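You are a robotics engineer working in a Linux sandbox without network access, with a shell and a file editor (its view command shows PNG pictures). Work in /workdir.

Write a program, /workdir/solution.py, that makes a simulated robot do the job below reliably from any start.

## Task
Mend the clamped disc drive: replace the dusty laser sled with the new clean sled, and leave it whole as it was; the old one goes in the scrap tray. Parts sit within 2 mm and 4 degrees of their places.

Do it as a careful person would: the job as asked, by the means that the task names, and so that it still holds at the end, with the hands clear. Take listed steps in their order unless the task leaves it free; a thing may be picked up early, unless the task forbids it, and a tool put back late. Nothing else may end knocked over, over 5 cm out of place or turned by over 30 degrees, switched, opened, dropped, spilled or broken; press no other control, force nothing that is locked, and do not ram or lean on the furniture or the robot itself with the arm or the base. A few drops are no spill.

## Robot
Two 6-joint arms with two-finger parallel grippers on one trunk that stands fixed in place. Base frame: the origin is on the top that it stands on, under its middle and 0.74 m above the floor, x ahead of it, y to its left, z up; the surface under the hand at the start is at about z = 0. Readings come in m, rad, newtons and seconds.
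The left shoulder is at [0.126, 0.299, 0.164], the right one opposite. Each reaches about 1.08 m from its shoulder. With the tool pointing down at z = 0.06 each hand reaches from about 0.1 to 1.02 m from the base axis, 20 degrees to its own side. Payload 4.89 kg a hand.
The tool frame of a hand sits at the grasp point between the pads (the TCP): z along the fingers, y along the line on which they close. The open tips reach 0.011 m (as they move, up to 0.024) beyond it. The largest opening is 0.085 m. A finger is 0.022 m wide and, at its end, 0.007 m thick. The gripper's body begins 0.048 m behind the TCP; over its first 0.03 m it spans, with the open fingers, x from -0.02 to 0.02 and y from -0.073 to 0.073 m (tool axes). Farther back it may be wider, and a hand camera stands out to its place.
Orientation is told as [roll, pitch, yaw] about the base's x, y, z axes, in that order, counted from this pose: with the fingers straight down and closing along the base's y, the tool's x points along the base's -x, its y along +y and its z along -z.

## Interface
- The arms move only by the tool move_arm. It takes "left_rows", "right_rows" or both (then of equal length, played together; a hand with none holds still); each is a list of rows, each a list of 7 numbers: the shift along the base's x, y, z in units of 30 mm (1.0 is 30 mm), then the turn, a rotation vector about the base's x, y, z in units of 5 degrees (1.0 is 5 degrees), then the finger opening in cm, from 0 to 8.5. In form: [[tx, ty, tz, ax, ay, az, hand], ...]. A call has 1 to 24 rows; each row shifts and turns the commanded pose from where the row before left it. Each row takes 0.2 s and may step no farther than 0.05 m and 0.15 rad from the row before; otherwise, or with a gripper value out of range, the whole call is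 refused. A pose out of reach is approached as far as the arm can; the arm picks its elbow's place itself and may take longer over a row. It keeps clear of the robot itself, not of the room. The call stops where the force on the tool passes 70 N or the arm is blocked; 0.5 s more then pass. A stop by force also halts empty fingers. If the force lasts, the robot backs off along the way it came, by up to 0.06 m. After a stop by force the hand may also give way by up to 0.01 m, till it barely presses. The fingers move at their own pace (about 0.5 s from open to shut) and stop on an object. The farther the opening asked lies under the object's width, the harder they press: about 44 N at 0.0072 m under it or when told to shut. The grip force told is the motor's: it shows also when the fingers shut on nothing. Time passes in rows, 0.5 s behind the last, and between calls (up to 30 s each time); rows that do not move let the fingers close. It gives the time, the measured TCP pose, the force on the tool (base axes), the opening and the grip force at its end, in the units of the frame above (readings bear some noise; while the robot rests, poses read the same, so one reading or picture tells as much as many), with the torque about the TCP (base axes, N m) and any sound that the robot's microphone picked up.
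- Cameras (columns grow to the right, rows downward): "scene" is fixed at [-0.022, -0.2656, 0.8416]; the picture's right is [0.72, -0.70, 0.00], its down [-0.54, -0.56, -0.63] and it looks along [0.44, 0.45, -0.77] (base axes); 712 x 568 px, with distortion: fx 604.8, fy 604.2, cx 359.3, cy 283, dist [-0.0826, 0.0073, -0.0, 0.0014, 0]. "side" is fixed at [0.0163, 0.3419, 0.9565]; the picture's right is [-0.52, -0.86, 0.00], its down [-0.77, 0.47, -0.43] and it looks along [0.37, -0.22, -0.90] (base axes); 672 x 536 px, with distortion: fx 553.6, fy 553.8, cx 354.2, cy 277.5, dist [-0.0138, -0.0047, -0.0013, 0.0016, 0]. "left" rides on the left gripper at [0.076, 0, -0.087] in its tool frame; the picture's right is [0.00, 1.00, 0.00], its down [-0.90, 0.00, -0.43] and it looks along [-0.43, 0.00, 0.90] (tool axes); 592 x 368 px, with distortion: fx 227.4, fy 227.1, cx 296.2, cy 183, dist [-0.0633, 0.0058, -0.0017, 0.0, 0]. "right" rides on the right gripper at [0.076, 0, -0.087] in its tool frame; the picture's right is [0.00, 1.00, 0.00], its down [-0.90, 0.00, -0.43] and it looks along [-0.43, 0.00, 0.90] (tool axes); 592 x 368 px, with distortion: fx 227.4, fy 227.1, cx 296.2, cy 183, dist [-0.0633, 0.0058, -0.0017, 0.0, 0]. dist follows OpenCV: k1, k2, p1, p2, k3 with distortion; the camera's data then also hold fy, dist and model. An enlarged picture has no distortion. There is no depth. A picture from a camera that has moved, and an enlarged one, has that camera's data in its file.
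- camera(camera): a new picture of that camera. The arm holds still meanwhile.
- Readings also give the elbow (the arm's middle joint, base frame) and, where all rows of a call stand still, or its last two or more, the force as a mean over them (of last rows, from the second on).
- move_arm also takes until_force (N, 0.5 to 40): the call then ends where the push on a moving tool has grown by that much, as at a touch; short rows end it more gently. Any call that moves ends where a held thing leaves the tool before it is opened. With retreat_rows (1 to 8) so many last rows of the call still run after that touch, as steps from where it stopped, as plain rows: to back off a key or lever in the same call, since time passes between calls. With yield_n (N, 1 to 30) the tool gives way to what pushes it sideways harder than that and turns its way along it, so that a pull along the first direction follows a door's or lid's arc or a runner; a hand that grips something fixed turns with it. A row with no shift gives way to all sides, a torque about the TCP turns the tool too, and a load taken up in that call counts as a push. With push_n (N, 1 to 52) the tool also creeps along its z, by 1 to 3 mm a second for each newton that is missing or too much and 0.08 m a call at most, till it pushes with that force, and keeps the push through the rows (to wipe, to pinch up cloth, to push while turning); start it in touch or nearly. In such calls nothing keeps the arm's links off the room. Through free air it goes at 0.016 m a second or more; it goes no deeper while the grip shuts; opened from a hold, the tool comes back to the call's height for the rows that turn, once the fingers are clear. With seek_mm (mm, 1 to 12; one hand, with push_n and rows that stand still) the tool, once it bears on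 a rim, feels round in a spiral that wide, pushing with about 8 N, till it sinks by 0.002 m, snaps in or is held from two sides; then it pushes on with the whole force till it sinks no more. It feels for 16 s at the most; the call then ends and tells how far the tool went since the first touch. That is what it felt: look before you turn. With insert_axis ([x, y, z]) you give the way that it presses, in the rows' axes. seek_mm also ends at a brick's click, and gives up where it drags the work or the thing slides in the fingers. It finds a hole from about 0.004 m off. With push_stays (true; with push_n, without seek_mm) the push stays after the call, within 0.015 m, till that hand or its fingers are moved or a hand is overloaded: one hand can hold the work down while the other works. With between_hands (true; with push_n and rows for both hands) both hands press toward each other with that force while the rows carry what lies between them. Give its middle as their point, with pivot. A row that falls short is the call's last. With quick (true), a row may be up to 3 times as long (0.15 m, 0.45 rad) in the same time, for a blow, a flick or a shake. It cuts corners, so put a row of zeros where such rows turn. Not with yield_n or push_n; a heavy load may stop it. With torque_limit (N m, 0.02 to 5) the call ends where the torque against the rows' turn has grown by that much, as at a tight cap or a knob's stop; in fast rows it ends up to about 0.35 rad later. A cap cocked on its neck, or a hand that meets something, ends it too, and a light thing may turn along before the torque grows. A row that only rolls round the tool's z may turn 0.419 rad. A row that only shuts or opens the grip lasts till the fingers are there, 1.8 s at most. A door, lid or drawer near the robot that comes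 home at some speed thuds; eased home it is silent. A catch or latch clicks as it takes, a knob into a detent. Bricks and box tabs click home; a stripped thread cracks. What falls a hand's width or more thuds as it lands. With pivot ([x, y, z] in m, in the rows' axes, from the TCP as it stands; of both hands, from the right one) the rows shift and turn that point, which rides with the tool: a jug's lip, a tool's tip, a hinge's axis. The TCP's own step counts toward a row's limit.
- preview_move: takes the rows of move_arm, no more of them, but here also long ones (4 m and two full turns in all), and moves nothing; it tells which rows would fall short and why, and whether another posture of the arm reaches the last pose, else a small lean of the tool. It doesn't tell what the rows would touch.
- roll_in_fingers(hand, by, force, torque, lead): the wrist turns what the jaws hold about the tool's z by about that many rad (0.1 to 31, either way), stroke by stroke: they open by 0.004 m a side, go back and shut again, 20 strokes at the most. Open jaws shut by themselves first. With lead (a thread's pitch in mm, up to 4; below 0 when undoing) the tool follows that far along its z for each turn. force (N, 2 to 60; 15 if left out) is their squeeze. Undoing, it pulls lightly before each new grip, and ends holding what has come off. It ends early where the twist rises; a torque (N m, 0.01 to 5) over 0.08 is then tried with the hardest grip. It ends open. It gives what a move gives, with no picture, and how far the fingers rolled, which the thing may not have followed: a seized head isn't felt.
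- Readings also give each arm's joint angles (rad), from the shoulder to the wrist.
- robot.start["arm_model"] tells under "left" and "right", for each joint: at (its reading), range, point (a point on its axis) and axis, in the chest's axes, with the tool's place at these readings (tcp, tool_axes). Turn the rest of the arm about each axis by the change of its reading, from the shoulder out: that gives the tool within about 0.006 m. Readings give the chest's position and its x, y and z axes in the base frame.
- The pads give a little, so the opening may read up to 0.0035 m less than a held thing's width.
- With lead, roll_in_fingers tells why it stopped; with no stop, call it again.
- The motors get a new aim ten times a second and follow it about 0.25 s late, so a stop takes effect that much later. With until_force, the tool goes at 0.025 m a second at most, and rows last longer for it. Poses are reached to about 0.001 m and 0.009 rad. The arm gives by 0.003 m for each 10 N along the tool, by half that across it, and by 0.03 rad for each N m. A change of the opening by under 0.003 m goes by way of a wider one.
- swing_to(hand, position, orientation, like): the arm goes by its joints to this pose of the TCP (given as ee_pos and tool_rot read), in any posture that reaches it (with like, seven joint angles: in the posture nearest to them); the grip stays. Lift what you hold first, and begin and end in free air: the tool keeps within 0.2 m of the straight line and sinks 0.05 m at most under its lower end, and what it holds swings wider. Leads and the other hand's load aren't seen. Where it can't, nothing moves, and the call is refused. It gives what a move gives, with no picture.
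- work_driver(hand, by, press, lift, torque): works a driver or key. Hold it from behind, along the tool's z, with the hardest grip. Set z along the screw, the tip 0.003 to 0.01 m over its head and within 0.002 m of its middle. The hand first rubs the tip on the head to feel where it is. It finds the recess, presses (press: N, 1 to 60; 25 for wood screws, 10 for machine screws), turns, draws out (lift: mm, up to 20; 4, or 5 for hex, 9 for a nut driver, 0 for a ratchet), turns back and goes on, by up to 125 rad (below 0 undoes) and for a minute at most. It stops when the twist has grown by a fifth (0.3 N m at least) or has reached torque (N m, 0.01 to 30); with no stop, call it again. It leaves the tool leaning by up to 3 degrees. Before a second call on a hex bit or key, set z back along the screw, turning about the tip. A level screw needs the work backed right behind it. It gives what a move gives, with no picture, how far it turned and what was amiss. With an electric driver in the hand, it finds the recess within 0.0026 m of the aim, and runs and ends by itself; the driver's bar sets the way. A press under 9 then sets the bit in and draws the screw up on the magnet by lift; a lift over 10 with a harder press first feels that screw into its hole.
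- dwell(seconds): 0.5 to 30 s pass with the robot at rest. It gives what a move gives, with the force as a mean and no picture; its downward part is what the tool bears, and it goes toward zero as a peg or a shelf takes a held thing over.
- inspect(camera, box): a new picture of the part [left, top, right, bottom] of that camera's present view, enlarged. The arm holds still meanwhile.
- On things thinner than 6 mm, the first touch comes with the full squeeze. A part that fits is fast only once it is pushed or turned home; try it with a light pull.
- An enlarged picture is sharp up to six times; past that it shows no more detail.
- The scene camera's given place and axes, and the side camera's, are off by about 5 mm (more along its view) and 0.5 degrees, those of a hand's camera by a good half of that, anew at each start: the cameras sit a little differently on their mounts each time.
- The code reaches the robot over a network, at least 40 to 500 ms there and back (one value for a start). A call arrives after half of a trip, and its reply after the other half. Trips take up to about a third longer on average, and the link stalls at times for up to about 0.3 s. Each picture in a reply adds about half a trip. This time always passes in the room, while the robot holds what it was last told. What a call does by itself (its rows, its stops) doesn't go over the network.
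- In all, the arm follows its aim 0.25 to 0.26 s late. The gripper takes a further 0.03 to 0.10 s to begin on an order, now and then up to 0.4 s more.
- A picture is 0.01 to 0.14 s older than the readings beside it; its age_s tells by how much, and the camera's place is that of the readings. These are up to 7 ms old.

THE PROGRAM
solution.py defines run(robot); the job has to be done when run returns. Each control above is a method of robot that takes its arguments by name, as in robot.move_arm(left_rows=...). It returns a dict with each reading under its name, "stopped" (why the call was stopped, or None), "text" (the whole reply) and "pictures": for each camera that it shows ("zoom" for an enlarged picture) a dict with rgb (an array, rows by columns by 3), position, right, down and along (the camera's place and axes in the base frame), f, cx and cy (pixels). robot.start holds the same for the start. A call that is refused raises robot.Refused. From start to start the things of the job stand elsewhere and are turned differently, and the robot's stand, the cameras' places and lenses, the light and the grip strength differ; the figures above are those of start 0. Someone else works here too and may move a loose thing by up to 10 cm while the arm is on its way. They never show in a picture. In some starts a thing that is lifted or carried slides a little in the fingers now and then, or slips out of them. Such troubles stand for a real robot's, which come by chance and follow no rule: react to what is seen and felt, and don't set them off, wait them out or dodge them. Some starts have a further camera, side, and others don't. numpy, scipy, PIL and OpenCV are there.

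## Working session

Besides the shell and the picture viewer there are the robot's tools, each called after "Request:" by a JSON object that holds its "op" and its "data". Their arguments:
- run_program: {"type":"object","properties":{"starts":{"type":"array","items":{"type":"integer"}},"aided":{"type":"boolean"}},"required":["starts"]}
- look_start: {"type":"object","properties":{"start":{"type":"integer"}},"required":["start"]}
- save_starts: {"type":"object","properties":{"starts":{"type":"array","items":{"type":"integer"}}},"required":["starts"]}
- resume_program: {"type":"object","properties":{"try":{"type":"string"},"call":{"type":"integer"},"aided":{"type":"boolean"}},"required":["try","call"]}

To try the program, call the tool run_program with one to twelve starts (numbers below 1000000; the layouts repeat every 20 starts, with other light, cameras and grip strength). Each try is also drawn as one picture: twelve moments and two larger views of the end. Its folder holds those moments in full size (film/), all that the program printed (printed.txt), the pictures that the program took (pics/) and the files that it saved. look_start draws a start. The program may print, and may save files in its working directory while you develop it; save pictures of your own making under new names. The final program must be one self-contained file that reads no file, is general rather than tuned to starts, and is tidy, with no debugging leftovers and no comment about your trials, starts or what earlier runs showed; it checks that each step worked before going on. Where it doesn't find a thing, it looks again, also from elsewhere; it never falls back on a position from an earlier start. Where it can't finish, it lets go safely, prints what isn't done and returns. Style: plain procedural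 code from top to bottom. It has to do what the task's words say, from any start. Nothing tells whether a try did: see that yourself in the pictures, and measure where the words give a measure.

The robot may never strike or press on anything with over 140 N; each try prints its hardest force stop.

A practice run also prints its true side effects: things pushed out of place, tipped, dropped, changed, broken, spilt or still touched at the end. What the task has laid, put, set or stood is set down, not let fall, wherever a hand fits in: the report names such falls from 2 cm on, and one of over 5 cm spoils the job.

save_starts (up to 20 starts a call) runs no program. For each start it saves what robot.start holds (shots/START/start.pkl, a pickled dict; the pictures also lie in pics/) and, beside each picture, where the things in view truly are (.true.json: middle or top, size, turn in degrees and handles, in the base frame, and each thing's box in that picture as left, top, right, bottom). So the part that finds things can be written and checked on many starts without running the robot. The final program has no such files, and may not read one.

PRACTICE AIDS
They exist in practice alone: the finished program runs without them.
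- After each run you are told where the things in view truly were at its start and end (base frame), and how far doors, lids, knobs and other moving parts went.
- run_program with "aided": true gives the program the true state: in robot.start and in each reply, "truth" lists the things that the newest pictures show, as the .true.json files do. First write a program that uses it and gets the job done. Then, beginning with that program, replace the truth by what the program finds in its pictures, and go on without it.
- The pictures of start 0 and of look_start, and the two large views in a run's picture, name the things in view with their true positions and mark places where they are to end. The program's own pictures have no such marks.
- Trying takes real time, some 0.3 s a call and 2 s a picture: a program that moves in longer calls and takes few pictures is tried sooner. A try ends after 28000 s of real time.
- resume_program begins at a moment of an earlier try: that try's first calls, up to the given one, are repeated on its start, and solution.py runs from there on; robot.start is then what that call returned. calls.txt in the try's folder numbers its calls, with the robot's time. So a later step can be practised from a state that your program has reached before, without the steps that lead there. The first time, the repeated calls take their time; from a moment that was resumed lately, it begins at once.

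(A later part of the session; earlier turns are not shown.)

```bash
cd /workdir && cat src/e_arm.py src/f_find.py
```

```text
# ---------------------------------------------------------------- the arm

YAW_LIMIT = 105  # degrees that the wrist turns either way, all over the table


def hand_pose(reply, side="left"):
    return frame(*reply[side + "_ee_pos"], *np.degrees(reply[side + "_tool_rot"])[::-1])


def rows_between(start, goal, opening, stride):
    """Rows for a straight move that turns the wrist by way of its middle position."""
    ends = [np.r_[pose[:3, 3], Rotation.from_matrix(pose[:3, :3]).as_euler("xyz", degrees=True)[::-1]]
            for pose in (start, goal)]
    change = ends[1] - ends[0]
    count = 1 + int(max(norm(change[:3]) / stride, np.abs(change[3:]).sum() / 8))
    poses = [frame(*values) for values in np.linspace(*ends, count + 1)]
    rows = []
    for before, after in zip(poses, poses[1:]):
        turn = Rotation.from_matrix(after[:3, :3] @ before[:3, :3].T).as_rotvec(degrees=True)
        rows.append(np.r_[(after - before)[:3, 3] / 0.03, turn / 5, opening * 100].tolist())
    return rows


def slipped():
    return state["gap"] < state["width"] - min(4 * MM, state["width"] / 2)


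def move(goal, stride=0.04, until_force=None):
    """Move the left hand straight to a pose. Returns whether a touch ended the move."""
    rows = rows_between(state["hand"], goal, state["opening"], stride) + [[0.0] * 6 + [state["opening"] * 100]]
    options = dict(until_force=until_force) if until_force else {}
    stopped = None
    while rows and not stopped:
        reply = state["robot"].move_arm(left_rows=rows[:24], **options)
        rows, stopped = rows[24:], reply["stopped"]
        state.update(hand=hand_pose(reply), gap=reply["left_finger_gap"], force=np.array(reply["left_ft_force"]))
        state["heard"] += [line for line in reply["text"].splitlines() if line.startswith("heard")]
    if state["width"] and slipped():
        raise Mishap("it slipped out of the fingers")
    if stopped and not until_force:
        raise Mishap("the arm was stopped: " + stopped)
    return bool(stopped)


def settle(goal, stride=0.04):
    """Move to a pose, and correct what the arm misses of it."""
    move(goal, stride)
    if not near(state["hand"], goal, 6 * MM, 3):
        raise Mishap("the hand can't get there")
    for _ in range(5):
        miss = goal[:3, 3] - state["hand"][:3, 3]
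        if norm(miss * (1, 1, 0.3)) < 0.4 * MM:
            break
        move(frame(*0.7 * miss) @ state["hand"])


def set_fingers(opening):
    state.update(opening=opening, width=0.0)
    for _ in range(2):
        move(state["hand"])


def travel_height():
    """The height of the TCP at which the hand, and what it holds, clear all the things."""
    tops = [pose[2, 3] + solid[4] * MM for name, pose in state["poses"].items() for solid in THINGS[name]["solids"]]
    return max(tops, default=state["table"] + 0.06) + 0.01 + state["hang"]


def travel(goal):
    """Go up, across and down to a pose. Returns whether the way down was free."""
    height, stride = travel_height(), 0.025 if state["width"] else 0.045
    if state["hand"][2, 3] < height - 2 * MM:
        move(raised(state["hand"], height - state["hand"][2, 3]), 0.015)
    move(raised(goal, max(0.0, height - goal[2, 3])), stride)
    return goal[2, 3] >= height or not move(goal, 0.005, until_force=6)


def reachable(hand):
    """Whether the arm reaches a pose, with some room to spare."""
    rows = rows_between(state["hand"], frame(-6 * MM, 0, -4 * MM) @ hand, state["opening"], 1.0)
    return len(rows) <= 24 and "fall short" not in state["robot"].preview_move(left_rows=rows)["text"]


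def park_right_arm():
    start = hand_pose(state["robot"].start, "right")
    above = raised(start, max(0.0, 0.34 - start[2, 3]))
    rows = rows_between(start, above, 0.085, 0.045) + rows_between(above, frame(0.45, -0.56, 0.34), 0.085, 0.045)
    for first in range(0, len(rows), 24):
        stopped = state["robot"].move_arm(right_rows=rows[first:first + 24])["stopped"]
        if stopped:
            raise Unfinished("the right arm was stopped: " + stopped)


# ---------------------------------------------------------------- finding the things

def vantage(name, pose, aside=0.0, yaw=0.0, height=None):
    """A pose of the hand from which its camera sees all of a thing, clear of the fingers."""
    height = max(height or 0.06 + radius_of(THINGS[name]["marks"]), travel_height() + 0.01 - pose[2, 3])
    behind, _, above = state["bracket"][:3, 3]
    return frame(*pose[:3, 3], yaw) @ frame(-behind - 0.25 * (height + above), aside * (height + above), height)


def measure(name, guess):
    """Look at a thing from two sides and note its pose. Returns whether it was there."""
    marks, views, poses = THINGS[name]["marks"], [], []
    for aside, span, turn in ((-0.22, 0.025, 180), (0.22, 0.01, 8)):
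        travel(vantage(name, guess, aside))
        views.append(photograph(marks, guess, span))
        guess = spot(views[-1], name, guess, span, turn)
        if guess is None:
            return False
        poses.append(guess)
    pose, quality = fit(views, marks, poses, FREE, (0.7, 1.0, 0.6))
    if tilt_of(pose) < max(1.2, np.degrees(1.2 * MM / radius_of(marks))):
        pose, quality = fit(views, marks, [levelled(pose)] * 2, LEVEL, (0.7, 0.6))
    agreed = quality > 0.4 and all(near(pose, single, 0.006, 6) for single in poses)
    if agreed:
        state["poses"][name] = pose
    return agreed


def sight(name):
    """Search the whole picture for a thing. Returns its rough pose, or None."""
    thing, view = THINGS[name], make_view(state["robot"].camera(camera="left")["pictures"]["left"])
    x, y, z = eye(view)
    found = [entry for height in thing["heights"]
             for entry in search(view, thing["marks"], frame(x + 0.3 * z, y, state["table"] + height * MM), z, 180)]
    for score, guess in sorted(found, key=lambda entry: -entry[0])[:3]:
        if score > 0.7:
            pose = spot(photograph(thing["marks"], guess, 0.015), name, guess, 0.015, 180)
            if pose is not None and -0.02 < pose[2, 3] - state["table"] < 0.07:
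                return pose
    return None


def lookouts(last_seen):
    """Poses of the hand from which to search: round where a thing was last seen, then all over the table."""
    if last_seen is not None:
        x, y = last_seen[:2, 3]
        for yaw in (0, -80, 80):
            yield frame(min(x, 0.48), y, state["table"] + 0.22, yaw)
    for x, yaw in ((0.38, 0), (0.27, 0), (0.46, 0), (0.36, -80), (0.36, 80)):
        for y in sorted((-0.15, 0.18, 0.5), key=lambda y: abs(y - state["hand"][1, 3])):
            yield frame(x, y, state["table"] + 0.29, yaw)


def find(name):
    """A thing's present pose."""
    last_seen = state["poses"].get(name)
    if last_seen is not None and measure(name, last_seen):
        return state["poses"][name]
    for lookout in lookouts(last_seen):
        travel(lookout)
        guess = sight(name)
        if guess is not None and measure(name, guess):
            return state["poses"][name]
    raise Hidden(f"the {name} is nowhere to be seen")


def calibrate():
    """Work out how the camera sits on the hand from views of the shut lid; the lid gives the drive's pose."""
    lid, views, poses = find("lid"), [], []
    middle = frame(*lid[:3, 3])
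    for yaw, lean, aside, height in ((90, -20, 0, 0.15), (90, 0, -0.3, 0.07), (0, 0, 0, 0.07), (0, 25, 0, 0.15),
                                     (0, -25, 0, 0.1), (-90, 0, 0.3, 0.07), (-90, 20, 0, 0.15)):
        travel(middle @ frame(roll=lean) @ inv(middle) @ vantage("lid", lid, aside, yaw, height))
        view = photograph(LID["marks"], lid, 0.015)
        pose = spot(view, "lid", lid, 0.015, 8)
        if pose is not None:
            views.append(view)
            poses.append(pose)
    if len(views) < 4:
        raise Mishap("the lid shows in too few pictures")
    lid, quality = fit(views, LID["marks"], poses, FREE, (0.7, 1.5, 1.0, 0.6), calibrate=True)
    if quality < 0.6 or tilt_of(lid) > 2:
        raise Mishap("the pictures of the lid don't agree")
    state["poses"]["lid"] = state["poses"]["drive"] = levelled(lid)
    state["table"] = lid[2, 3] - LID["heights"][0] * MM
```

```bash
cd /workdir && cat src/g_hold.py src/h_job.py dev/debug.py
```

```text
# ---------------------------------------------------------------- picking up and setting down

def all_but(name):
    return {other: pose for other, pose in state["poses"].items() if other != name}


def ground(points, things):
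    """The height of what lies under each point."""
    heights = np.full(len(points), state["table"])
    for name, pose in things.items():
        local = carry(inv(pose), points)
        x, y, z = local.T / MM
        for x0, x1, y0, y1, top in THINGS[name]["solids"]:
            under = (x > x0) & (x < x1) & (y > y0) & (y < y1)
            heights = np.where(under, np.maximum(heights, points[:, 2] + (top - z) * MM), heights)
    return heights


def clash(pose, grip, things):
    """How badly the fingers would meet the things, with this grip on a part in this pose."""
    hand = pose @ grip["pose"]
    if abs(yaw_of(hand)) > YAW_LIMIT:
        return np.inf
    points = carry(hand, [(x * MM, side * y, rise * MM - tip_depth(grip["width"]))
                          for margin in (0.5, 1.5, 3.0)
                          for rise, half_width, thickness in ((0, 11, 7), (15, 11, 12), (32, 20, 36))
                          for x, y, side in product(
                              np.linspace(-half_width - margin, half_width + margin, 9),
                              np.linspace(grip["width"] / 2 + MM, grip["opening"] / 2 + (thickness + margin) * MM, 6),
                              (-1, 1))])
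    overlaps = (ground(points, things) - points[:, 2]).reshape(3, -1).max(1)
    return np.clip((overlaps - MM) / (2 * MM), 0, 2) @ (4.0, 0.4, 0.2)


def rest_of(name):
    """The place on the mats where a part is laid aside."""
    mat, place = RESTS[name]
    return levelled(state["poses"][mat]) @ place


def hindrance(lid):
    """How badly the lid, in this pose, keeps the fingers from the ears of the clean sled."""
    return min(grip["cost"] + clash(state["poses"]["clean sled"], grip, {"lid": lid})
               for grip in SLED["grips"] if grip["width"] > 0.04 and not tilt_of(grip["pose"]))


def plan(name, goals):
    """The best grip, and where to take a part with it: to a goal or, to change the grip, to its rest."""
    if name == "clean sled" and hindrance(state["poses"]["lid"]) > 2:
        raise Hidden("the lid is in the way of the clean sled")
    pose, others, options = state["poses"][name], all_but(name), []
    rests = [(2 + abs(yaw) / 200, rest_of(name) @ frame(yaw=yaw)) for yaw in (0, -90, 90)]
    places = [(0.1 * rank, goal) for rank, goal in enumerate(goals)]
    places += [(detour, rest) for detour, rest in rests if not near(pose, rest, 5 * MM, 30)]
    for grip in THINGS[name]["grips"]:
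        hand = pose @ grip["pose"]
        cost = grip["cost"] + abs(yaw_of(hand)) / 1000 + clash(pose, grip, others)
        cost += sum(near(hand, failed, 2.5 * MM, 5) for failed in state["failed"])
        if cost < np.inf:
            options += [(cost + detour + clash(place, grip, others), grip, place) for detour, place in places]
    for cost, grip, place in sorted(options, key=lambda option: option[0]):
        if cost < np.inf and reachable(pose @ grip["pose"]) and reachable(place @ grip["pose"]):
            return grip, place
    raise Unfinished(f"there is no way to take hold of the {name}")


def pick_up(name, grip):
    """Grip a part and lift it."""
    thing, pose = THINGS[name], state["poses"][name]
    state["opening"] = grip["opening"]
    if not travel(raised(pose @ grip["pose"], 0.02)):
        raise Mishap("the hand met something on the way down")
    pose, quality = fit([photograph(thing["marks"], pose, 0.006)], thing["marks"], [pose], FLAT)
    if quality < 0.6:
        raise Mishap("it is no longer where it was")
    hand = pose @ grip["pose"]
    state["failed"].append(hand)
    if not descend(hand, (0.008, 0.0), 4) and state["hand"][2, 3] - hand[2, 3] > 2 * MM:
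        raise Mishap("the fingers met something on the way down")
    set_fingers(max(0.0, grip["width"] - 0.009))
    if abs(state["gap"] - grip["width"]) > min(3 * MM, grip["width"] / 2):
        raise Mishap("the fingers didn't close on it")
    del state["poses"][name]
    state.update(width=grip["width"], held=inv(grip["pose"]), failed=[],
                 hang=grip["pose"][2, 3] + thing["thickness"] * MM + 0.1 * radius_of(thing["marks"]))
    move(raised(state["hand"], 0.009), 0.003)


def descend(hand, heights, force):
    """Go down to each height over a pose in turn, feeling the way. Returns whether the way was free."""
    for height in heights:
        if move(raised(hand, height), 2 * MM, until_force=force):
            return False
        settle(raised(hand, height))
    return True


def look_in_hand(name):
    """Note how a held part sits in the hand now, if the picture tells."""
    marks, expected = THINGS[name]["marks"], state["hand"] @ state["held"]
    view = photograph(marks, expected, 0.008)
    fits = [fit([view], marks, [raised(expected, -slide * MM)], FREE, (3.0, 2.0, 1.0, 0.6)) for slide in (0, 4, 8, 12)]
    pose, quality = max(fits, key=lambda entry: entry[1] - 10 * norm((entry[0] - expected)[:3, 3]))
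    if quality < 0.7:
        pose = spot(view, name, expected, 0.015, 15)
    if pose is not None:
        state["held"] = inv(view["hand"]) @ pose


def set_down(name, place, leeway):
    """Lower a held part until it bears. Returns whether it came down to within `leeway` of its place."""
    for _ in range(3):
        hand = place @ inv(state["held"])
        travel(raised(hand, max(0.012, travel_height() - hand[2, 3])))
        look_in_hand(name)
        if move(raised(place @ inv(state["held"]), 0.01), 0.005, until_force=6):
            continue
        look_in_hand(name)
        hand = place @ inv(state["held"])
        if descend(hand, (0.005, 1.5 * MM), 5):
            move(raised(state["hand"], -0.008), MM, until_force=5)
        if name == "lid" and near(place, state["poses"]["drive"], MM, 1):
            press_home(hand)
        if state["hand"][2, 3] - hand[2, 3] < leeway:
            return True
    return False


def press_home(hand):
    """Push the lid down by its tab until it snaps in."""
    state["heard"] = []
    for _ in range(14):
        if any("snap" in sound for sound in state["heard"]) or state["force"][2] > 22:
            break
        if state["hand"][2, 3] - hand[2, 3] > 2.5 * MM and state["force"][2] > 7:
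            break
        move(raised(state["hand"], -MM))
    state["latched"] = any("snap" in sound for sound in state["heard"])


def let_go(opening):
    """Lower what the fingers still hold until it bears, open them and take the hand up."""
    loaded = state["width"] and not state["borne"] and not slipped()
    state["width"] = 0.0
    if loaded:
        move(raised(state["hand"], state["table"] + 0.015 - state["hand"][2, 3]), 2 * MM, until_force=4)
    set_fingers(opening)
    move(raised(state["hand"], 0.02), 0.007)
    state.update(opening=0.085, hang=0.025, borne=False)


def resting(name, pose):
    """Where a part comes to rest that leaves the hand in this pose."""
    height = ground(pose[None, :3, 3], all_but(name))[0] + THINGS[name]["thickness"] * MM
    return frame(*pose[:2, 3], height, yaw_of(pose)) if pose[2, 3] > height + 0.012 else levelled(pose)


def shift(name, goals, leeway):
    """Try once to move a part to one of its goals. Returns False if it wouldn't go down there."""
    grip, place = plan(name, goals)
    origin, went_down = state["poses"][name], True
    try:
        pick_up(name, grip)
        went_down = set_down(name, place, leeway)
        if not went_down:
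            print(f"{name}: it doesn't go all the way down")
        state["borne"] = went_down or set_down(name, origin, 3 * MM)
    except Mishap as mishap:
        print(f"{name}: {mishap}")
    if name not in state["poses"]:
        state["poses"][name] = resting(name, state["hand"] @ state["held"])
    let_go(grip["opening"])
    return went_down


def bring(name, goals, arrived, leeway):
    """Move a part until a look shows that it has arrived. Returns False if it won't go down at its goal."""
    for _ in range(12):
        try:
            if arrived(find(name)):
                return True
            if not shift(name, goals(), leeway):
                return False
        except Mishap as mishap:
            print(f"{name}: {mishap}")
    raise Unfinished(f"the {name} doesn't get to its place")


# ---------------------------------------------------------------- the job

def survey():
    """Find the drive and all the things round it."""
    for _ in range(3):
        try:
            calibrate()
            for name in ("scrap tray", "bar mat", "block mat", "clean sled"):
                find(name)
            return
        except Mishap as mishap:
            print(f"looking round: {mishap}")
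    raise Unfinished("the things couldn't be measured")


def lay_aside(name):
    """Put a part on its rest."""
    rest = rest_of(name)
    state["poses"].setdefault(name, state["poses"]["drive"] @ SEATS[name])
    if not any(bring(name, lambda: [rest], lambda pose: near(pose, rest, 0.008, 12), 3 * MM) for _ in range(3)):
        raise Unfinished(f"the {name} won't lie on its rest")


def scrap(name):
    """Put a part in the scrap tray."""
    def goals():
        middle = frame(*(state["poses"]["scrap tray"] @ IN_TRAY)[:3, 3], yaw_of(state["poses"][name]))
        return [frame(ahead) @ middle for ahead in (0.0, 0.012, 0.024)]

    def inside(pose):
        offset = (inv(find("scrap tray") @ IN_TRAY) @ pose)[:3, 3]
        return np.all(np.abs(offset) < (0.05, 0.036, 0.006))

    state["poses"].setdefault(name, state["poses"]["drive"] @ SEATS[name])
    if not any(bring(name, goals, inside, 3 * MM) for _ in range(3)):
        raise Unfinished(f"the {name} won't go in the scrap tray")


def seat(name, beneath=()):
    """Put a part into its seat in the drive. If it won't go in, see to the parts beneath it again."""
    def seated(pose):
        return (near(pose, place, 1.6 * MM, 3) and abs(pose[2, 3] - place[2, 3]) < 1.1 * MM
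                and (name != "lid" or state["latched"]))

    place = state["poses"]["drive"] @ SEATS[name]
    for _ in range(4):
        if bring(name, lambda: [place], seated, 1.2 * MM):
            miss = inv(place) @ state["poses"][name]
            print(f"The {name} sits {norm(miss[:3, 3]) / MM:.1f} mm and {turn_of(miss):.1f} degrees from its place.")
            return
        if beneath:
            lay_aside(name)
            seat(beneath[0], beneath[1:])
    raise Unfinished(f"the {name} won't go into its seat")


def take_off_lid():
    """Lay the lid on its block; but first put the clean sled on its stand, if it lies too near."""
    if hindrance(rest_of("lid")) > 0.25:
        lay_aside("clean sled")
    lay_aside("lid")


def fit_clean_sled():
    """Seat the clean sled. If it has got under the lid's rim, the lid goes back on the drive for a while."""
    try:
        seat("clean sled")
    except Hidden as reason:
        if near(levelled(state["poses"]["clean sled"]), state["poses"]["drive"], 0.1, 360):
            raise
        print(f"Moving the lid: {reason}.")
        seat("lid")
        lay_aside("clean sled")
        lay_aside("lid")
        seat("clean sled")


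def mend(to_do):
    park_right_arm()
    survey()
    take_off_lid()
    to_do.remove("take off the lid")
    lay_aside("deck plate")
    to_do.remove("take out the deck plate")
    scrap("dusty sled")
    to_do.remove("scrap the dusty sled")
    fit_clean_sled()
    to_do.remove("fit the clean sled")
    seat("deck plate", ["clean sled"])
    to_do.remove("put back the deck plate")
    seat("lid", ["deck plate", "clean sled"])
    to_do[:] = ["make sure that the dusty sled is still in the tray"]
    scrap("dusty sled")


def run(robot):
    hand, lens = hand_pose(robot.start), lens_of(robot.start["pictures"]["left"])
    state.update(robot=robot, hand=hand, gap=robot.start["left_finger_gap"], opening=0.085, width=0.0, hang=0.025,
                 borne=False, failed=[], heard=[], latched=False, lens=lens, bracket=inv(hand) @ lens["camera"],
                 mount=np.eye(4), table=0.0, poses={})
    to_do = ["take off the lid", "take out the deck plate", "scrap the dusty sled", "fit the clean sled",
             "put back the deck plate", "shut the lid"]
    try:
        mend(to_do)
        print("The drive is mended, and the dusty sled lies in the scrap tray.")
    except (Unfinished, Mishap, robot.Refused) as reason:
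        print(f"Stopped: {reason}. Not done: {'; '.join(to_do)}.")
    try:
        if state["width"]:
            let_go(state["width"] + 0.012)
        move(raised(state["hand"], 0.25 - state["hand"][2, 3]))
    except (Mishap, robot.Refused) as reason:
        print(f"The hand couldn't be drawn back: {reason}.")


# ---- development hooks
import pickle, time, os
def ps(p):
    e=Rotation.from_matrix(p[:3,:3]).as_euler('xyz',degrees=True)
    return '%.2f %.2f %.2f | %.2f %.2f %.2f'%(*(p[:3,3]*1e3),*e)
DBG=dict(n=0,call=0,truth=[],t=0)
TRUE={'lid':'taped drive lid','deck plate':'deck plate','dusty sled':'dusty laser sled','clean sled':'clean sled','scrap tray':'scrap tray'}
def tr(name):
    for t in DBG['truth'] or []:
        if t['name']==TRUE.get(name): return '  TRUE %s yaw %s tilt %s z %s'%(t['centre'][:2],t['yaw']+90,t['tilt'],t['foot_top_z'])
    return ''
class Proxy:
    def __init__(s,r): s.r=r; s.start=r.start; s.Refused=r.Refused
    def __getattr__(s,k):
        def f(**a):
            out=getattr(s.r,k)(**a); DBG['call']+=1
            if 'truth' in out: DBG['truth']=out['truth']
            if 'time_s' in out: DBG['t']=out['time_s']
            if k=='move_arm':
                snd=[l for l in out['text'].splitlines() if l.startswith('heard')]
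                if out['stopped'] or snd or np.abs(out['left_ft_force']).max()>3.5:
                    print('    #%d'%DBG['call'],out['left_ee_pos'],'F',out['left_ft_force'],'gap',out['left_finger_gap'],snd,(out['stopped'] or '')[:95].replace('the force on the tool changed by as much as was asked; the comman','TOUCH'))
            elif k=='preview_move':
                DBG['pv']=DBG.get('pv',0)+1
            else:
                DBG['n']+=1; pic=list(out['pictures'].values())[0]
                pickle.dump(dict(pic=pic,gap=state['gap'],mount=state['mount'],bracket=state['bracket'],truth=out.get('truth')),open('p%03d.pkl'%DBG['n'],'wb'))
            return out
        return f
def hook(name,after,before=None):
    old=globals()[name]
    def new(*a,**k):
        if before: before(*a,**k)
        r=old(*a,**k); after(r,*a,**k); return r
    globals()[name]=new
def _fit(r,views,marks,poses,play,*a,**k):
    DBG['q']=r[1]; DBG.setdefault('qs',[]).append((len(views),r[1],r[0],play is FREE))
hook('fit',_fit)
def qs():
    out=' '.join('%s%.2f'%('J' if n>1 else '',q) for n,q,p,f in DBG.get('qs',[])); DBG['qs']=[]; return 'q '+out
def _measure(r,name,guess):
    free=[p for n,q,p,f in DBG.get('qs',[]) if n>1 and f]
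    print('  measure',name,'p%d'%DBG['n'],ps(state['poses'][name]) if r else 'FAILED',('(free %s)'%ps(free[-1]).split(' ',2)[2] if free else ''),qs(),tr(name))
hook('measure',_measure)
hook('sight',lambda r,name:print('  sight',name,'p%d'%DBG['n'],None if r is None else ps(r),qs()))
hook('calibrate',lambda r:print('CAL',ps(state['poses']['drive']),' mount',ps(state['mount']),qs(),tr('lid')))
hook('plan',lambda r,name,*a:print('PLAN',name,'t',DBG['t'],'#%d'%DBG['call'],'pv',DBG.pop('pv',0),'grip',ps(r[0]['pose']),round(r[0]['opening']*1e3),'to',ps(r[1])))
hook('pick_up',lambda r,name,g:print('  picked p%d'%DBG['n'],'gap',state['gap'],qs()))
def _inhand(r,name):
    held=DBG['held']
    print('  in hand p%d'%DBG['n'],'LOST' if state['held'] is held else 'change '+ps(inv(held)@state['held']),qs(),tr(name))
hook('look_in_hand',_inhand,lambda name:DBG.update(held=state['held']))
hook('set_down',lambda r,name,goal,lee:print('  set down',r,'miss',ps(inv(goal)@state['hand']@state['held'])))
_run=run
def run(robot):
    t=time.process_time()
    import sys,io
    real=sys.stdout; log=open('log.txt','w',buffering=1); sys.stdout=log
    try: _run(Proxy(robot))
    finally: sys.stdout=real
    for l in open('log.txt'):
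        if not l.startswith((' ','PLAN','CAL','The ')): print(l,end='')
    print(' '.join(l.split(' sits ')[1].split(' degrees')[0].replace(' mm and ','/') for l in open('log.txt') if ' sits ' in l), 'MENDED' if 'is mended' in open('log.txt').read() else 'FAILED')
    print('END t',DBG['t'],'calls',DBG['call'],'pics',DBG['n'],'cpu',round(time.process_time()-t))
```

View /workdir/start0/pics/000_side.png

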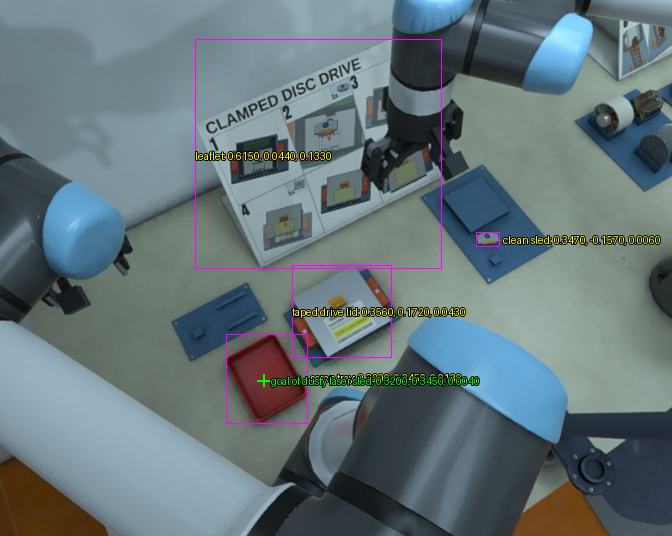

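```bash
cd /workdir && ls runs | tail -30; cat dev/vis.py dev/t10.py dev/show.py dev/lg.sh; ls runs/016_start11 | head -20; dev/lg.sh 016_start11 | tail -60; df -h . | tail -1; nproc
```

```text
008_start0
009_start0
010_start0
011_start21
012_start1
012_start2
012_start3
012_start4
012_start5
012_start6
013_start6
014_start6
015_start10
015_start12
015_start14
015_start7
015_start8
015_start9
016_start11
016_start13
016_start15
016_start16
016_start17
016_start18
016_start19
016_start26
016_start28
016_start32
016_start41
016_start48
import pickle,sys,glob
for f in sorted(glob.glob('/workdir/src/*.py')): exec(open(f).read())
state.update(mount=np.eye(4),table=0.0,poses={})
def run_dir(r): return glob.glob('/workdir/runs/%03d_*'%r)[0] if isinstance(r,int) else r
def loadp(run,n,setmount=True):
    d=pickle.load(open(f'{run_dir(run)}/p{n:03d}.pkl','rb'))
    state.update(gap=d['gap'],bracket=d['bracket'])
    if setmount: state['mount']=d['mount']
    v=make_view(d['pic']); v['truth']=d['truth']; v['name']='p%d'%n; v['d']=d
    return v
def overlay(v,marks,pose,sc=1,reach=0.6e-3):
    im=np.uint8(v['rgb'][:,:,::-1]).copy()
    c,_=cv2.findContours(v['free'],cv2.RETR_LIST,cv2.CHAIN_APPROX_NONE); cv2.drawContours(im,c,-1,(255,0,255),1)
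    im=cv2.resize(im,None,fx=sc,fy=sc,interpolation=cv2.INTER_CUBIC)
    s=match_edges(v,marks,pose,reach) if marks is not None else None
    if s:
        for p,o in zip(project(v,carry(pose,s['marks'][:,:3]))[0],s['hit']): cv2.circle(im,tuple(np.int32(np.round((p+.5)*sc-.5))),1,(0,255,0) if o else (0,0,255),-1)
    cv2.putText(im,v['name'],(4,14),0,0.5,(0,255,255),1)
    return im
def tile(ims,cols,out='/tmp/m.png'):
    H=max(i.shape[0] for i in ims);W=max(i.shape[1] for i in ims); rows=(len(ims)+cols-1)//cols
    M=np.zeros((rows*H,cols*W,3),np.uint8)
    for k,i in enumerate(ims): M[k//cols*H:k//cols*H+i.shape[0],k%cols*W:k%cols*W+i.shape[1]]=i
    cv2.imwrite(out,M)
def ps(p): 
    e=Rotation.from_matrix(p[:3,:3]).as_euler('xyz',degrees=True)
    return '%.2f %.2f %.2f | %.2f %.2f %.2f'%(*(p[:3,3]*1e3),*e)
exec(open('/workdir/dev/vis.py').read())
import time
run='/workdir/runs/016_start11'
ATT=[frame()]+[frame(yaw=a)@frame(pitch=t) for t,n in ((22,6),(42,12),(58,12)) for a in np.arange(n)*360/n]
ims=[]
for n,c in ((73,(.388,.2905)),(73,(.39,.31)),(74,(.388,.2905)),(75,(.388,.2905))):
    v=loadp(run,n); t=time.time()
    found=[e for h in (0.014,0.03) for A in ATT for e in search(v,PLATE['marks'],frame(*c,h)@A,0.03,180)]
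    found.sort(key=lambda e:-e[0]); print(n,time.time()-t)
    fits=[]
    for s,p in found[:8]:
        q,ql=fit([v],PLATE['marks'],[p],FREE,(3.3,2,1,.6)); fits.append((ql,q))
        print('  %.2f'%s,ps(p),'->',ps(q),'%.2f'%ql)
    ims.append(overlay(v,PLATE['marks'],max(fits,key=lambda e:e[0])[1]))
tile(ims,2)
import sys
exec(open('/workdir/dev/vis.py').read())
run='/workdir/runs/'+sys.argv[1]
ims=[overlay(loadp(run,int(n)),None,None) for n in sys.argv[2:]]
tile(ims,2)
#!/bin/bash
# short log: dev/lg.sh run_folder
sed -e 's/(free [^)]*)//' -e 's/ | 0.00 0.00 / | /' -e 's/stopped in row [0-9]* (left hand): //' -e 's/ tilt 0 z/ z/' /workdir/runs/$1/log.txt | cut -c1-170
calls.txt
film
film.png
log.txt
p001.pkl
p002.pkl
p003.pkl
p004.pkl
p005.pkl
p006.pkl
p007.pkl
p008.pkl
p009.pkl
p010.pkl
p011.pkl
p012.pkl
p013.pkl
p014.pkl
p015.pkl
p016.pkl
PLAN lid t 138.9 #112 pv 2 grip 3.50 0.00 27.36 | 90.00 22 to 420.04 -130.69 17.11 | 0.00 0.00 -0.21
    #130 [0.3586, 0.222, 0.0627] F [0.9, 0.7, 0.8] gap 0.0027 ['heard: pop'] 
  picked p40 gap 0.0027 q 0.99
  in hand p41 change 0.73 0.08 -0.26 | -0.10 0.03 -0.29 q 0.98 0.98 0.40 0.21   TRUE [0.421, -0.133] yaw 0.0 z [0.055, 0.078]
  in hand p42 change -0.02 0.02 -0.10 | -0.12 0.04 0.06 q 1.00 1.00 0.49 0.43   TRUE [0.419, -0.129] yaw 0.0 z [0.024, 0.048]
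    #148 [0.4217, -0.132, 0.045] F [-0.1, -0.1, 0.4] gap 0.0027 [] TOUCH
  set down True miss -1.19 -1.12 0.17 | -0.05 0.19 -0.12
  measure lid p44 418.68 -132.43 17.36 | -0.20  q 0.99 0.97 J0.93 J0.93   TRUE [0.419, -0.132] yaw 0.0 z [0.013, 0.036]
  measure deck plate p46 335.37 221.73 31.65 | -0.46  q 1.00 1.00 J0.92 J0.92   TRUE [0.335, 0.222] yaw 0.0 z [0.025, 0.033]
PLAN deck plate t 205.6 #162 pv 2 grip 0.00 0.00 15.20 | 0.00 64 to 465.19 384.43 17.86 | 0.00 0.00 -0.35
  picked p47 gap 0.0522 q 1.00
  in hand p48 change -0.32 -0.40 -0.80 | -0.60 -0.09 -0.43 q 0.78 0.78 0.00 0.08   TRUE [0.466, 0.385] yaw 0.0 z [0.05, 0.058]
  in hand p49 change 0.01 -0.00 0.01 | 0.05 0.03 0.01 q 0.83 0.83 0.35 0.11   TRUE [0.464, 0.384] yaw 0.0 z [0.022, 0.03]
    #198 [0.4647, 0.3846, 0.034] F [-0.1, -0.2, 0.2] gap 0.0522 [] TOUCH
  set down True miss -0.87 -0.10 0.15 | -0.03 0.23 -0.19
  measure deck plate p51 464.03 384.77 18.44 | -0.36  q 1.00 1.00 J0.96 J0.97   TRUE [0.464, 0.385] yaw 0.0 z [0.011, 0.019]
  measure dusty sled p53 319.13 221.52 30.29 | -0.20  q 1.00 1.00 J1.00 J1.00   TRUE [0.319, 0.222] yaw 0.0 z [0.025, 0.031]
  measure scrap tray p55 320.09 394.30 23.96 | 179.79  q 1.00 1.00 1.00 J1.00 J1.00   TRUE [0.32, 0.395] yaw 0.0 z [0.0, 0.025]
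PLAN dusty sled t 271.5 #216 pv 2 grip 0.00 0.00 18.10 | 0.00 54 to 320.09 394.30 8.76 | 0.00 0.00 -0.20
  picked p56 gap 0.0418 q 1.00
  in hand p57 change -0.28 -0.50 -0.98 | -0.08 0.02 -0.03 q 1.00 1.00 0.15 0.15   TRUE [0.32, 0.392] yaw 0.0 z [0.047, 0.054]
  in hand p58 change -0.04 -0.00 0.03 | 0.01 -0.01 -0.04 q 1.00 1.00 0.19 0.23   TRUE [0.32, 0.395] yaw 0.0 z [0.015, 0.021]
    #239 [0.3204, 0.3949, 0.028] F [0.0, -0.1, 0.2] gap 0.0418 [] TOUCH
  set down True miss 0.07 0.13 0.18 | 0.05 -0.21 0.14
  measure dusty sled p60 320.29 394.83 8.49 | 0.03  q 1.00 1.00 J0.77 J0.76   TRUE [0.32, 0.395] yaw 0.0 z [0.004, 0.01]
  measure scrap tray p62 320.33 394.45 24.00 | -0.21  q 1.00 1.00 1.00 J1.00 J1.00   TRUE [0.32, 0.395] yaw 0.0 z [0.0, 0.025]
  measure clean sled p64 299.93 -89.46 17.22 | -0.30  q 1.00 1.00 J1.00 J1.00   TRUE [0.3, -0.089] yaw 0.0 z [0.013, 0.019]
PLAN clean sled t 326.1 #257 pv 2 grip 0.00 0.00 18.10 | 0.00 54 to 319.28 221.67 30.01 | 0.00 0.00 -0.18
  picked p65 gap 0.042 q 0.99
  in hand p66 change -0.77 -0.50 0.38 | -0.73 -0.58 -0.06 q 1.00 1.00 0.31 0.07   TRUE [0.318, 0.221] yaw 0.0 tilt 1 z [0.051, 0.058]
  in hand p67 change 0.02 0.00 -0.02 | -0.01 0.01 -0.02 q 1.00 1.00 0.19 0.26   TRUE [0.319, 0.223] yaw 0.0 z [0.035, 0.042]
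    #286 [0.3202, 0.2227, 0.0482] F [0.0, -0.1, 1.1] gap 0.042 [] TOUCH
  set down True miss -0.08 0.78 0.46 | 0.06 0.23 0.27
  measure clean sled p69 319.15 222.69 29.54 | 0.06  q 1.00 1.00 J0.97 J0.97   TRUE [0.319, 0.223] yaw 0.0 z [0.025, 0.031]
The clean sled sits 1.1 mm and 0.2 degrees from its place.
  measure deck plate p71 464.15 384.60 17.86 | -0.31  q 1.00 1.00 J0.94 J0.93   TRUE [0.464, 0.385] yaw 0.0 z [0.011, 0.019]
PLAN deck plate t 380.7 #300 pv 2 grip 0.00 0.00 15.20 | 0.00 64 to 335.28 221.62 32.11 | 0.00 0.00 -0.18
  picked p72 gap 0.0522 q 0.91
    #319 [0.388, 0.2905, 0.0732] F [0.3, 0.8, -0.5] gap 0.042 [] the held thing left the tool; the commanded pose is now the measu
deck plate: it slipped out of the fingers
  measure deck plate p73 FAILED  q    TRUE [0.391, 0.309] yaw -19.0 tilt 45 z [0.0, 0.043]
  sight deck plate p74 None q 
  sight deck plate p75 None q 
  sight deck plate p76 None q 
  sight deck plate p77 None q 
  sight deck plate p78 None q 
  sight deck plate p79 None q 
  sight deck plate p80 None q 
  sight deck plate p81 None q 
  sight deck plate p82 None q 
  sight deck plate p83 None q 
  sight deck plate p84 None q 
  sight deck plate p85 None q 
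  sight deck plate p86 None q 
  sight deck plate p87 None q 
  sight deck plate p88 None q 
  sight deck plate p89 None q 
  sight deck plate p90 None q 
  sight deck plate p91 None q 
Stopped: the deck plate is nowhere to be seen. Not done: put back the deck plate; shut the lid.
/dev/vda        252G  3.1G   79G   4% /
2
```

```bash
cd /workdir && python dev/show.py 016_start11 73 74 75 76 && time python dev/t10.py 2>&1 | head -50; cp /tmp/m.png /tmp/m2.png; python dev/show.py 016_start11 73 74 75 76
```

```text
73 3.3254849910736084
  0.41 360.78 311.29 41.00 | -2.64 -21.85 -172.95 -> 358.22 305.26 59.40 | 10.54 -26.56 -171.58 0.31
  0.39 367.12 313.03 33.67 | -19.66 10.07 176.07 -> 365.17 313.44 36.24 | -4.15 12.40 172.92 0.28
  0.38 364.19 311.29 39.62 | 2.64 21.85 7.05 -> 363.32 313.49 33.13 | 12.62 11.43 6.30 0.23
  0.38 359.87 306.86 44.73 | -41.99 1.09 -178.78 -> 361.03 306.12 46.39 | -42.42 6.89 178.27 0.34
  0.38 367.12 313.03 33.67 | 19.66 -10.07 -3.93 -> 364.85 310.04 44.12 | -0.85 -3.97 -2.33 0.26
  0.37 362.32 311.40 32.82 | -41.71 -5.46 173.90 -> 360.36 307.99 40.18 | -48.77 -16.82 173.86 0.19
  0.36 360.78 314.96 25.00 | -1.32 -21.96 -176.47 -> 363.68 320.66 12.38 | -6.92 -24.58 -177.70 0.14
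  0.36 362.32 306.86 44.73 | 41.90 -3.28 3.65 -> 361.92 304.27 41.22 | 53.77 -10.64 -2.56 0.27
73 3.4696168899536133
  0.41 362.78 311.22 41.00 | -2.64 -21.85 -172.95 -> 361.84 309.40 48.20 | 3.80 -23.71 -174.02 0.19
  0.41 354.94 312.02 37.79 | -19.66 -10.07 -176.07 -> 355.59 304.93 60.50 | 11.10 -21.11 -173.64 0.26
  0.39 366.47 315.73 27.25 | -20.18 8.95 172.95 -> 365.35 313.13 35.68 | -7.08 11.90 173.23 0.24
  0.38 357.48 317.41 23.16 | -19.08 -11.15 -179.21 -> 356.13 306.20 52.92 | 9.36 -26.17 -177.09 0.20
  0.38 363.92 311.22 40.54 | 2.64 21.85 7.05 -> 364.49 317.98 24.65 | 14.07 0.15 -0.02 0.22
  0.37 362.45 308.79 41.46 | -35.49 -24.12 -179.81 -> 359.32 299.38 63.37 | -57.24 -30.88 179.21 0.30
  0.37 360.65 310.00 14.00 | -57.48 -9.70 173.87 -> 362.22 315.47 -10.10 | -54.49 -6.36 -178.78 0.35
  0.37 360.88 311.52 36.41 | 20.18 8.95 7.05 -> 359.69 307.07 50.17 | -0.56 19.36 11.42 0.33
74 3.4415700435638428
  0.38 362.32 298.28 1.55 | -57.91 4.16 2.61 -> 341.13 292.25 120.98 | -71.90 18.48 1.57 0.23
  0.38 389.09 309.51 36.87 | 20.63 -7.81 -10.15 -> 383.96 306.54 55.54 | 32.65 13.89 -8.08 0.23
  0.37 361.09 305.04 27.09 | -41.90 3.28 -176.35 -> 362.98 306.25 19.37 | -39.47 1.37 179.71 0.36
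  0.37 360.78 313.74 41.00 | 1.32 -21.96 176.47 -> 358.53 312.87 51.78 | -2.21 -13.86 176.46 0.22
  0.37 387.66 312.90 39.82 | 32.85 -27.80 -24.16 -> 383.67 313.66 56.88 | 26.01 -35.18 -26.77 0.49
  0.37 387.97 310.12 36.87 | 17.74 13.22 -5.56 -> 376.66 306.09 86.69 | 39.17 22.29 -0.06 0.32
  0.37 360.78 312.51 25.00 | 1.32 -21.96 176.47 -> 352.59 308.09 82.44 | 26.77 -22.53 171.09 0.19
  0.36 362.32 312.51 30.00 | 0.00 0.00 176.73 -> 356.94 310.69 57.11 | 2.37 -15.34 173.78 0.18
75 3.502490520477295
  0.43 390.16 308.77 24.04 | -16.98 -14.20 -8.78 -> 391.01 309.38 37.47 | -19.19 15.09 -14.91 0.39
  0.42 390.72 309.88 22.67 | -21.34 5.46 -16.30 -> 391.19 309.99 22.51 | -36.72 -2.38 -16.85 0.59
  0.42 391.67 309.59 12.81 | -39.32 -16.14 -18.75 -> 392.09 311.84 22.03 | -46.08 -1.00 -19.93 0.88
  0.40 391.67 307.62 14.00 | 0.00 0.00 -19.64 -> 391.37 309.68 22.36 | 6.69 2.11 -20.08 0.47
  0.40 391.79 309.30 13.63 | -41.71 5.46 -23.90 -> 392.09 311.84 22.04 | -46.08 -0.97 -19.94 0.88
  0.40 391.28 310.86 21.79 | 21.60 -4.27 -19.36 -> 391.83 310.64 22.17 | 26.35 0.38 -19.64 0.44
  0.40 391.22 309.38 35.96 | 16.16 15.13 -12.02 -> 392.35 305.70 19.98 | -40.49 12.54 -6.25 0.42
  0.39 391.37 304.23 9.88 | -18.44 -12.21 -2.37 -> 392.38 301.85 4.61 | 8.79 -10.86 -1.41 0.42
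real	0m15.425s
user	0m15.408s
sys	0m0.184s
```

View /tmp/m.png

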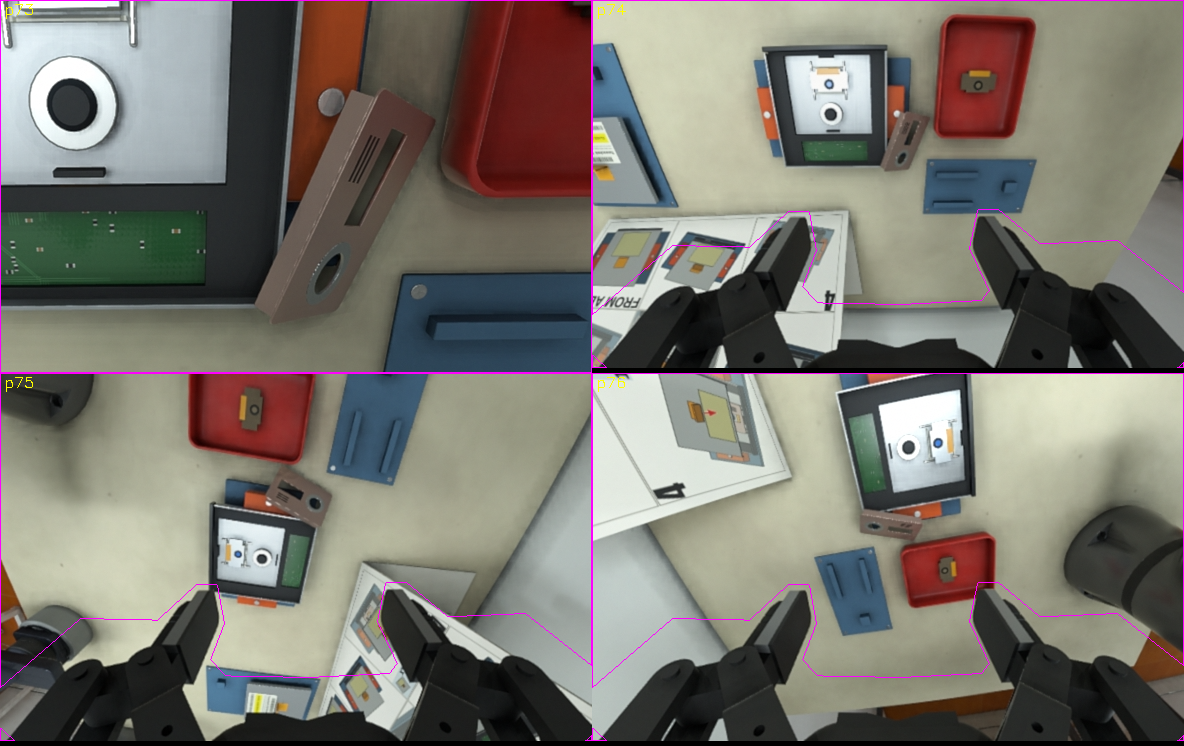

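```bash
cd /workdir && for r in 016_start13 016_start16 016_start17 016_start18 016_start41; do echo == $r; dev/lg.sh $r | tail -14 | grep -v "in hand" | cut -c1-130; done; grep -h "set down" runs/01[256]*/log.txt | awk '{print $3,$5,$6,$7}' | sort -k4 -n | awk '{printf "%s ", $4}'
```

```text
== 016_start13
PLAN lid t 570.2 #377 pv 2 grip 3.50 0.00 27.36 | -90.00 22 to 355.95 222.16 35.08 | 0.00 0.00 0.22
  picked p81 gap 0.0028 q 0.91
    #398 [0.3588, 0.2227, 0.0642] F [0.8, -1.2, 0.2] gap 0.0028 [] TOUCH
    #400 [0.3587, 0.2228, 0.0639] F [1.0, -2.9, 4.5] gap 0.0028 [] 
    #401 [0.3588, 0.2228, 0.0638] F [-0.1, -2.8, 7.6] gap 0.0028 [] 
    #402 [0.3589, 0.2226, 0.0628] F [2.1, -4.3, 8.8] gap 0.0028 ['heard: snap'] 
  set down True miss 0.26 -0.54 0.28 | -0.18 -0.23 -0.08
  measure lid p85 355.89 222.38 35.22 | 0.24  q 1.00 0.99 J0.91 J0.90   TRUE [0.356, 0.222] yaw 0.0 z [0.031, 0.054]
The lid sits 0.3 mm and 0.0 degrees from its place.
  measure dusty sled p87 320.13 395.06 9.55 | 0.32  q 1.00 1.00 J1.00 J1.00   TRUE [0.32, 0.395] yaw 0.0 z [0.004, 0.01]
  measure scrap tray p89 320.17 395.37 24.26 | 0.21  q 1.00 1.00 1.00 J1.00 J1.00   TRUE [0.32, 0.395] yaw 0.0 z [0.0, 0.025]
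The drive is mended, and the dusty sled lies in the scrap tray.
== 016_start16
PLAN lid t 371.7 #313 pv 2 grip 3.50 0.00 27.36 | 90.00 22 to 356.13 321.78 35.52 | 0.00 0.00 -0.06
  picked p76 gap 0.0028 q 0.99
    #333 [0.3595, 0.322, 0.0641] F [-1.4, 1.2, 1.0] gap 0.0028 [] TOUCH
    #334 [0.3595, 0.3221, 0.064] F [-1.4, 1.9, 3.6] gap 0.0028 [] 
    #335 [0.3595, 0.3218, 0.0638] F [-1.4, 5.9, 6.0] gap 0.0028 [] 
    #336 [0.3591, 0.3225, 0.0628] F [-3.7, 3.8, 6.5] gap 0.0028 ['heard: snap'] 
  set down True miss -0.48 1.02 0.16 | -0.04 -0.04 -0.10
  measure lid p80 356.04 321.81 35.71 | -0.08  q 1.00 0.97 J0.98 J0.98   TRUE [0.356, 0.322] yaw 0.0 z [0.031, 0.054]
The lid sits 0.2 mm and 0.0 degrees from its place.
  measure dusty sled p82 320.11 494.73 9.28 | 0.25  q 1.00 1.00 J1.00 J1.00   TRUE [0.32, 0.495] yaw 0.0 z [0.004, 0.01]
  measure scrap tray p84 320.31 494.62 24.33 | 179.89  q 1.00 1.00 1.00 J1.00 J1.00   TRUE [0.32, 0.495] yaw 0.0 z [0.0, 0.025]
The drive is mended, and the dusty sled lies in the scrap tray.
== 016_start17
PLAN lid t 578.4 #496 pv 2 grip 3.50 0.00 27.36 | 90.00 22 to 355.70 221.09 34.56 | 0.00 0.00 0.09
  picked p102 gap 0.0029 q 0.99
    #520 [0.3594, 0.2209, 0.0631] F [-0.6, 1.8, 1.4] gap 0.0029 [] TOUCH
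    #522 [0.3595, 0.2209, 0.0628] F [-1.6, 1.2, 5.6] gap 0.0029 [] 
    #523 [0.3596, 0.221, 0.0628] F [-2.3, 1.7, 8.4] gap 0.0029 [] 
    #524 [0.3591, 0.2212, 0.0619] F [-4.4, 3.2, 10.2] gap 0.0029 ['heard: snap'] 
  set down True miss 0.47 0.66 0.37 | 0.05 -0.10 -0.09
  measure lid p106 355.84 221.07 34.67 | 0.02  q 0.98 0.99 J0.99 J0.99   TRUE [0.356, 0.222] yaw 0.0 z [0.031, 0.054]
The lid sits 0.2 mm and 0.1 degrees from its place.
  measure dusty sled p108 321.25 393.71 8.51 | -0.16  q 1.00 1.00 J1.00 J1.00   TRUE [0.321, 0.394] yaw 0.0 z [0.004, 0.01]
  measure scrap tray p110 320.46 393.42 23.49 | -179.93  q 1.00 1.00 1.00 J1.00 J1.00   TRUE [0.32, 0.394] yaw 0.0 z [0.0, 0.025]
The drive is mended, and the dusty sled lies in the scrap tray.
== 016_start18
PLAN lid t 369.5 #279 pv 2 grip 3.50 0.00 27.36 | 90.00 22 to 355.58 222.32 35.58 | 0.00 0.00 0.06
  picked p70 gap 0.0027 q 0.91
    #310 [0.3593, 0.2225, 0.064] F [-0.1, -0.2, 1.4] gap 0.0027 [] TOUCH
    #312 [0.3596, 0.2226, 0.0638] F [-3.2, -3.1, 5.9] gap 0.0027 [] 
    #313 [0.3597, 0.2226, 0.0637] F [-4.1, -1.6, 8.3] gap 0.0027 [] 
    #314 [0.3592, 0.222, 0.0626] F [-4.9, -2.2, 9.0] gap 0.0027 ['heard: snap'] 
  set down True miss 0.07 -1.06 -0.03 | -0.04 0.22 -0.18
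  measure lid p74 355.56 222.45 35.24 | -0.03  q 1.00 0.98 J0.99 J0.99   TRUE [0.356, 0.222] yaw 0.0 z [0.031, 0.054]
The lid sits 0.4 mm and 0.1 degrees from its place.
  measure dusty sled p76 320.78 396.52 8.91 | 0.05  q 1.00 1.00 J1.00 J1.00   TRUE [0.321, 0.396] yaw 0.0 z [0.004, 0.01]
  measure scrap tray p78 319.54 395.39 24.23 | -179.98  q 1.00 1.00 1.00 J1.00 J1.00   TRUE [0.32, 0.395] yaw 0.0 z [0.0, 0.025]
The drive is mended, and the dusty sled lies in the scrap tray.
== 016_start41
    #353 [0.3586, 0.2226, 0.064] F [4.0, -1.4, 0.7] gap 0.0027 [] 
    #354 [0.3585, 0.2228, 0.0639] F [4.2, -0.3, -0.4] gap 0.0027 [] 
    #355 [0.3586, 0.2227, 0.0635] F [4.2, -1.8, 0.3] gap 0.0027 [] TOUCH
    #357 [0.3586, 0.2226, 0.0634] F [2.0, -0.3, 5.8] gap 0.0027 [] 
    #358 [0.3586, 0.2226, 0.0633] F [1.2, -0.6, 9.3] gap 0.0027 [] 
    #359 [0.3591, 0.2227, 0.0623] F [1.4, -4.2, 9.1] gap 0.0027 ['heard: snap'] 
  set down True miss 0.97 -0.48 0.07 | -0.31 -0.17 0.04
  measure lid p81 355.71 223.07 35.22 | 0.09  q 1.00 0.98 J0.87 J0.88   TRUE [0.356, 0.222] yaw 0.0 z [0.031, 0.054]
The lid sits 0.4 mm and 0.0 degrees from its place.
  measure dusty sled p83 320.05 395.95 8.99 | -0.11  q 1.00 1.00 J1.00 J1.00   TRUE [0.32, 0.395] yaw 0.0 z [0.004, 0.01]
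  measure scrap tray p85 319.67 396.14 24.38 | -179.94  q 1.00 1.00 1.00 J1.00 J1.00   TRUE [0.32, 0.395] yaw 0.0 z [0.0, 0.025]
The drive is mended, and the dusty sled lies in the scrap tray.
-0.53 -0.40 -0.25 -0.19 -0.18 -0.17 -0.15 -0.10 -0.09 -0.09 -0.08 -0.07 -0.06 -0.05 -0.03 -0.03 -0.02 -0.01 -0.01 -0.01 -0.01 0.01 0.02 0.02 0.03 0.03 0.03 0.05 0.07 0.07 0.07 0.07 0.08 0.09 0.10 0.11 0.12 0.13 0.13 0.14 0.15 0.16 0.16 0.16 0.16 0.17 0.18 0.18 0.19 0.20 0.20 0.21 0.21 0.21 0.22 0.22 0.23 0.23 0.26 0.27 0.28 0.28 0.28 0.28 0.29 0.30 0.30 0.31 0.31 0.34 0.35 0.36 0.37 0.39 0.40 0.40 0.43 0.44 0.46 0.46 0.47 0.49 0.50 0.50 0.51 0.53 0.54 0.55 0.56 0.56 0.57 0.58 0.59 0.60 0.61 0.61 0.63 0.63 0.66 0.66 0.68 0.68 0.69 0.69 0.72 0.72 0.76 0.77 0.77 0.79 0.83 0.87 0.97 0.98 0.99 0.99 1.00 1.02 1.14 1.16 1.27 1.46 1.54 4.99 
```

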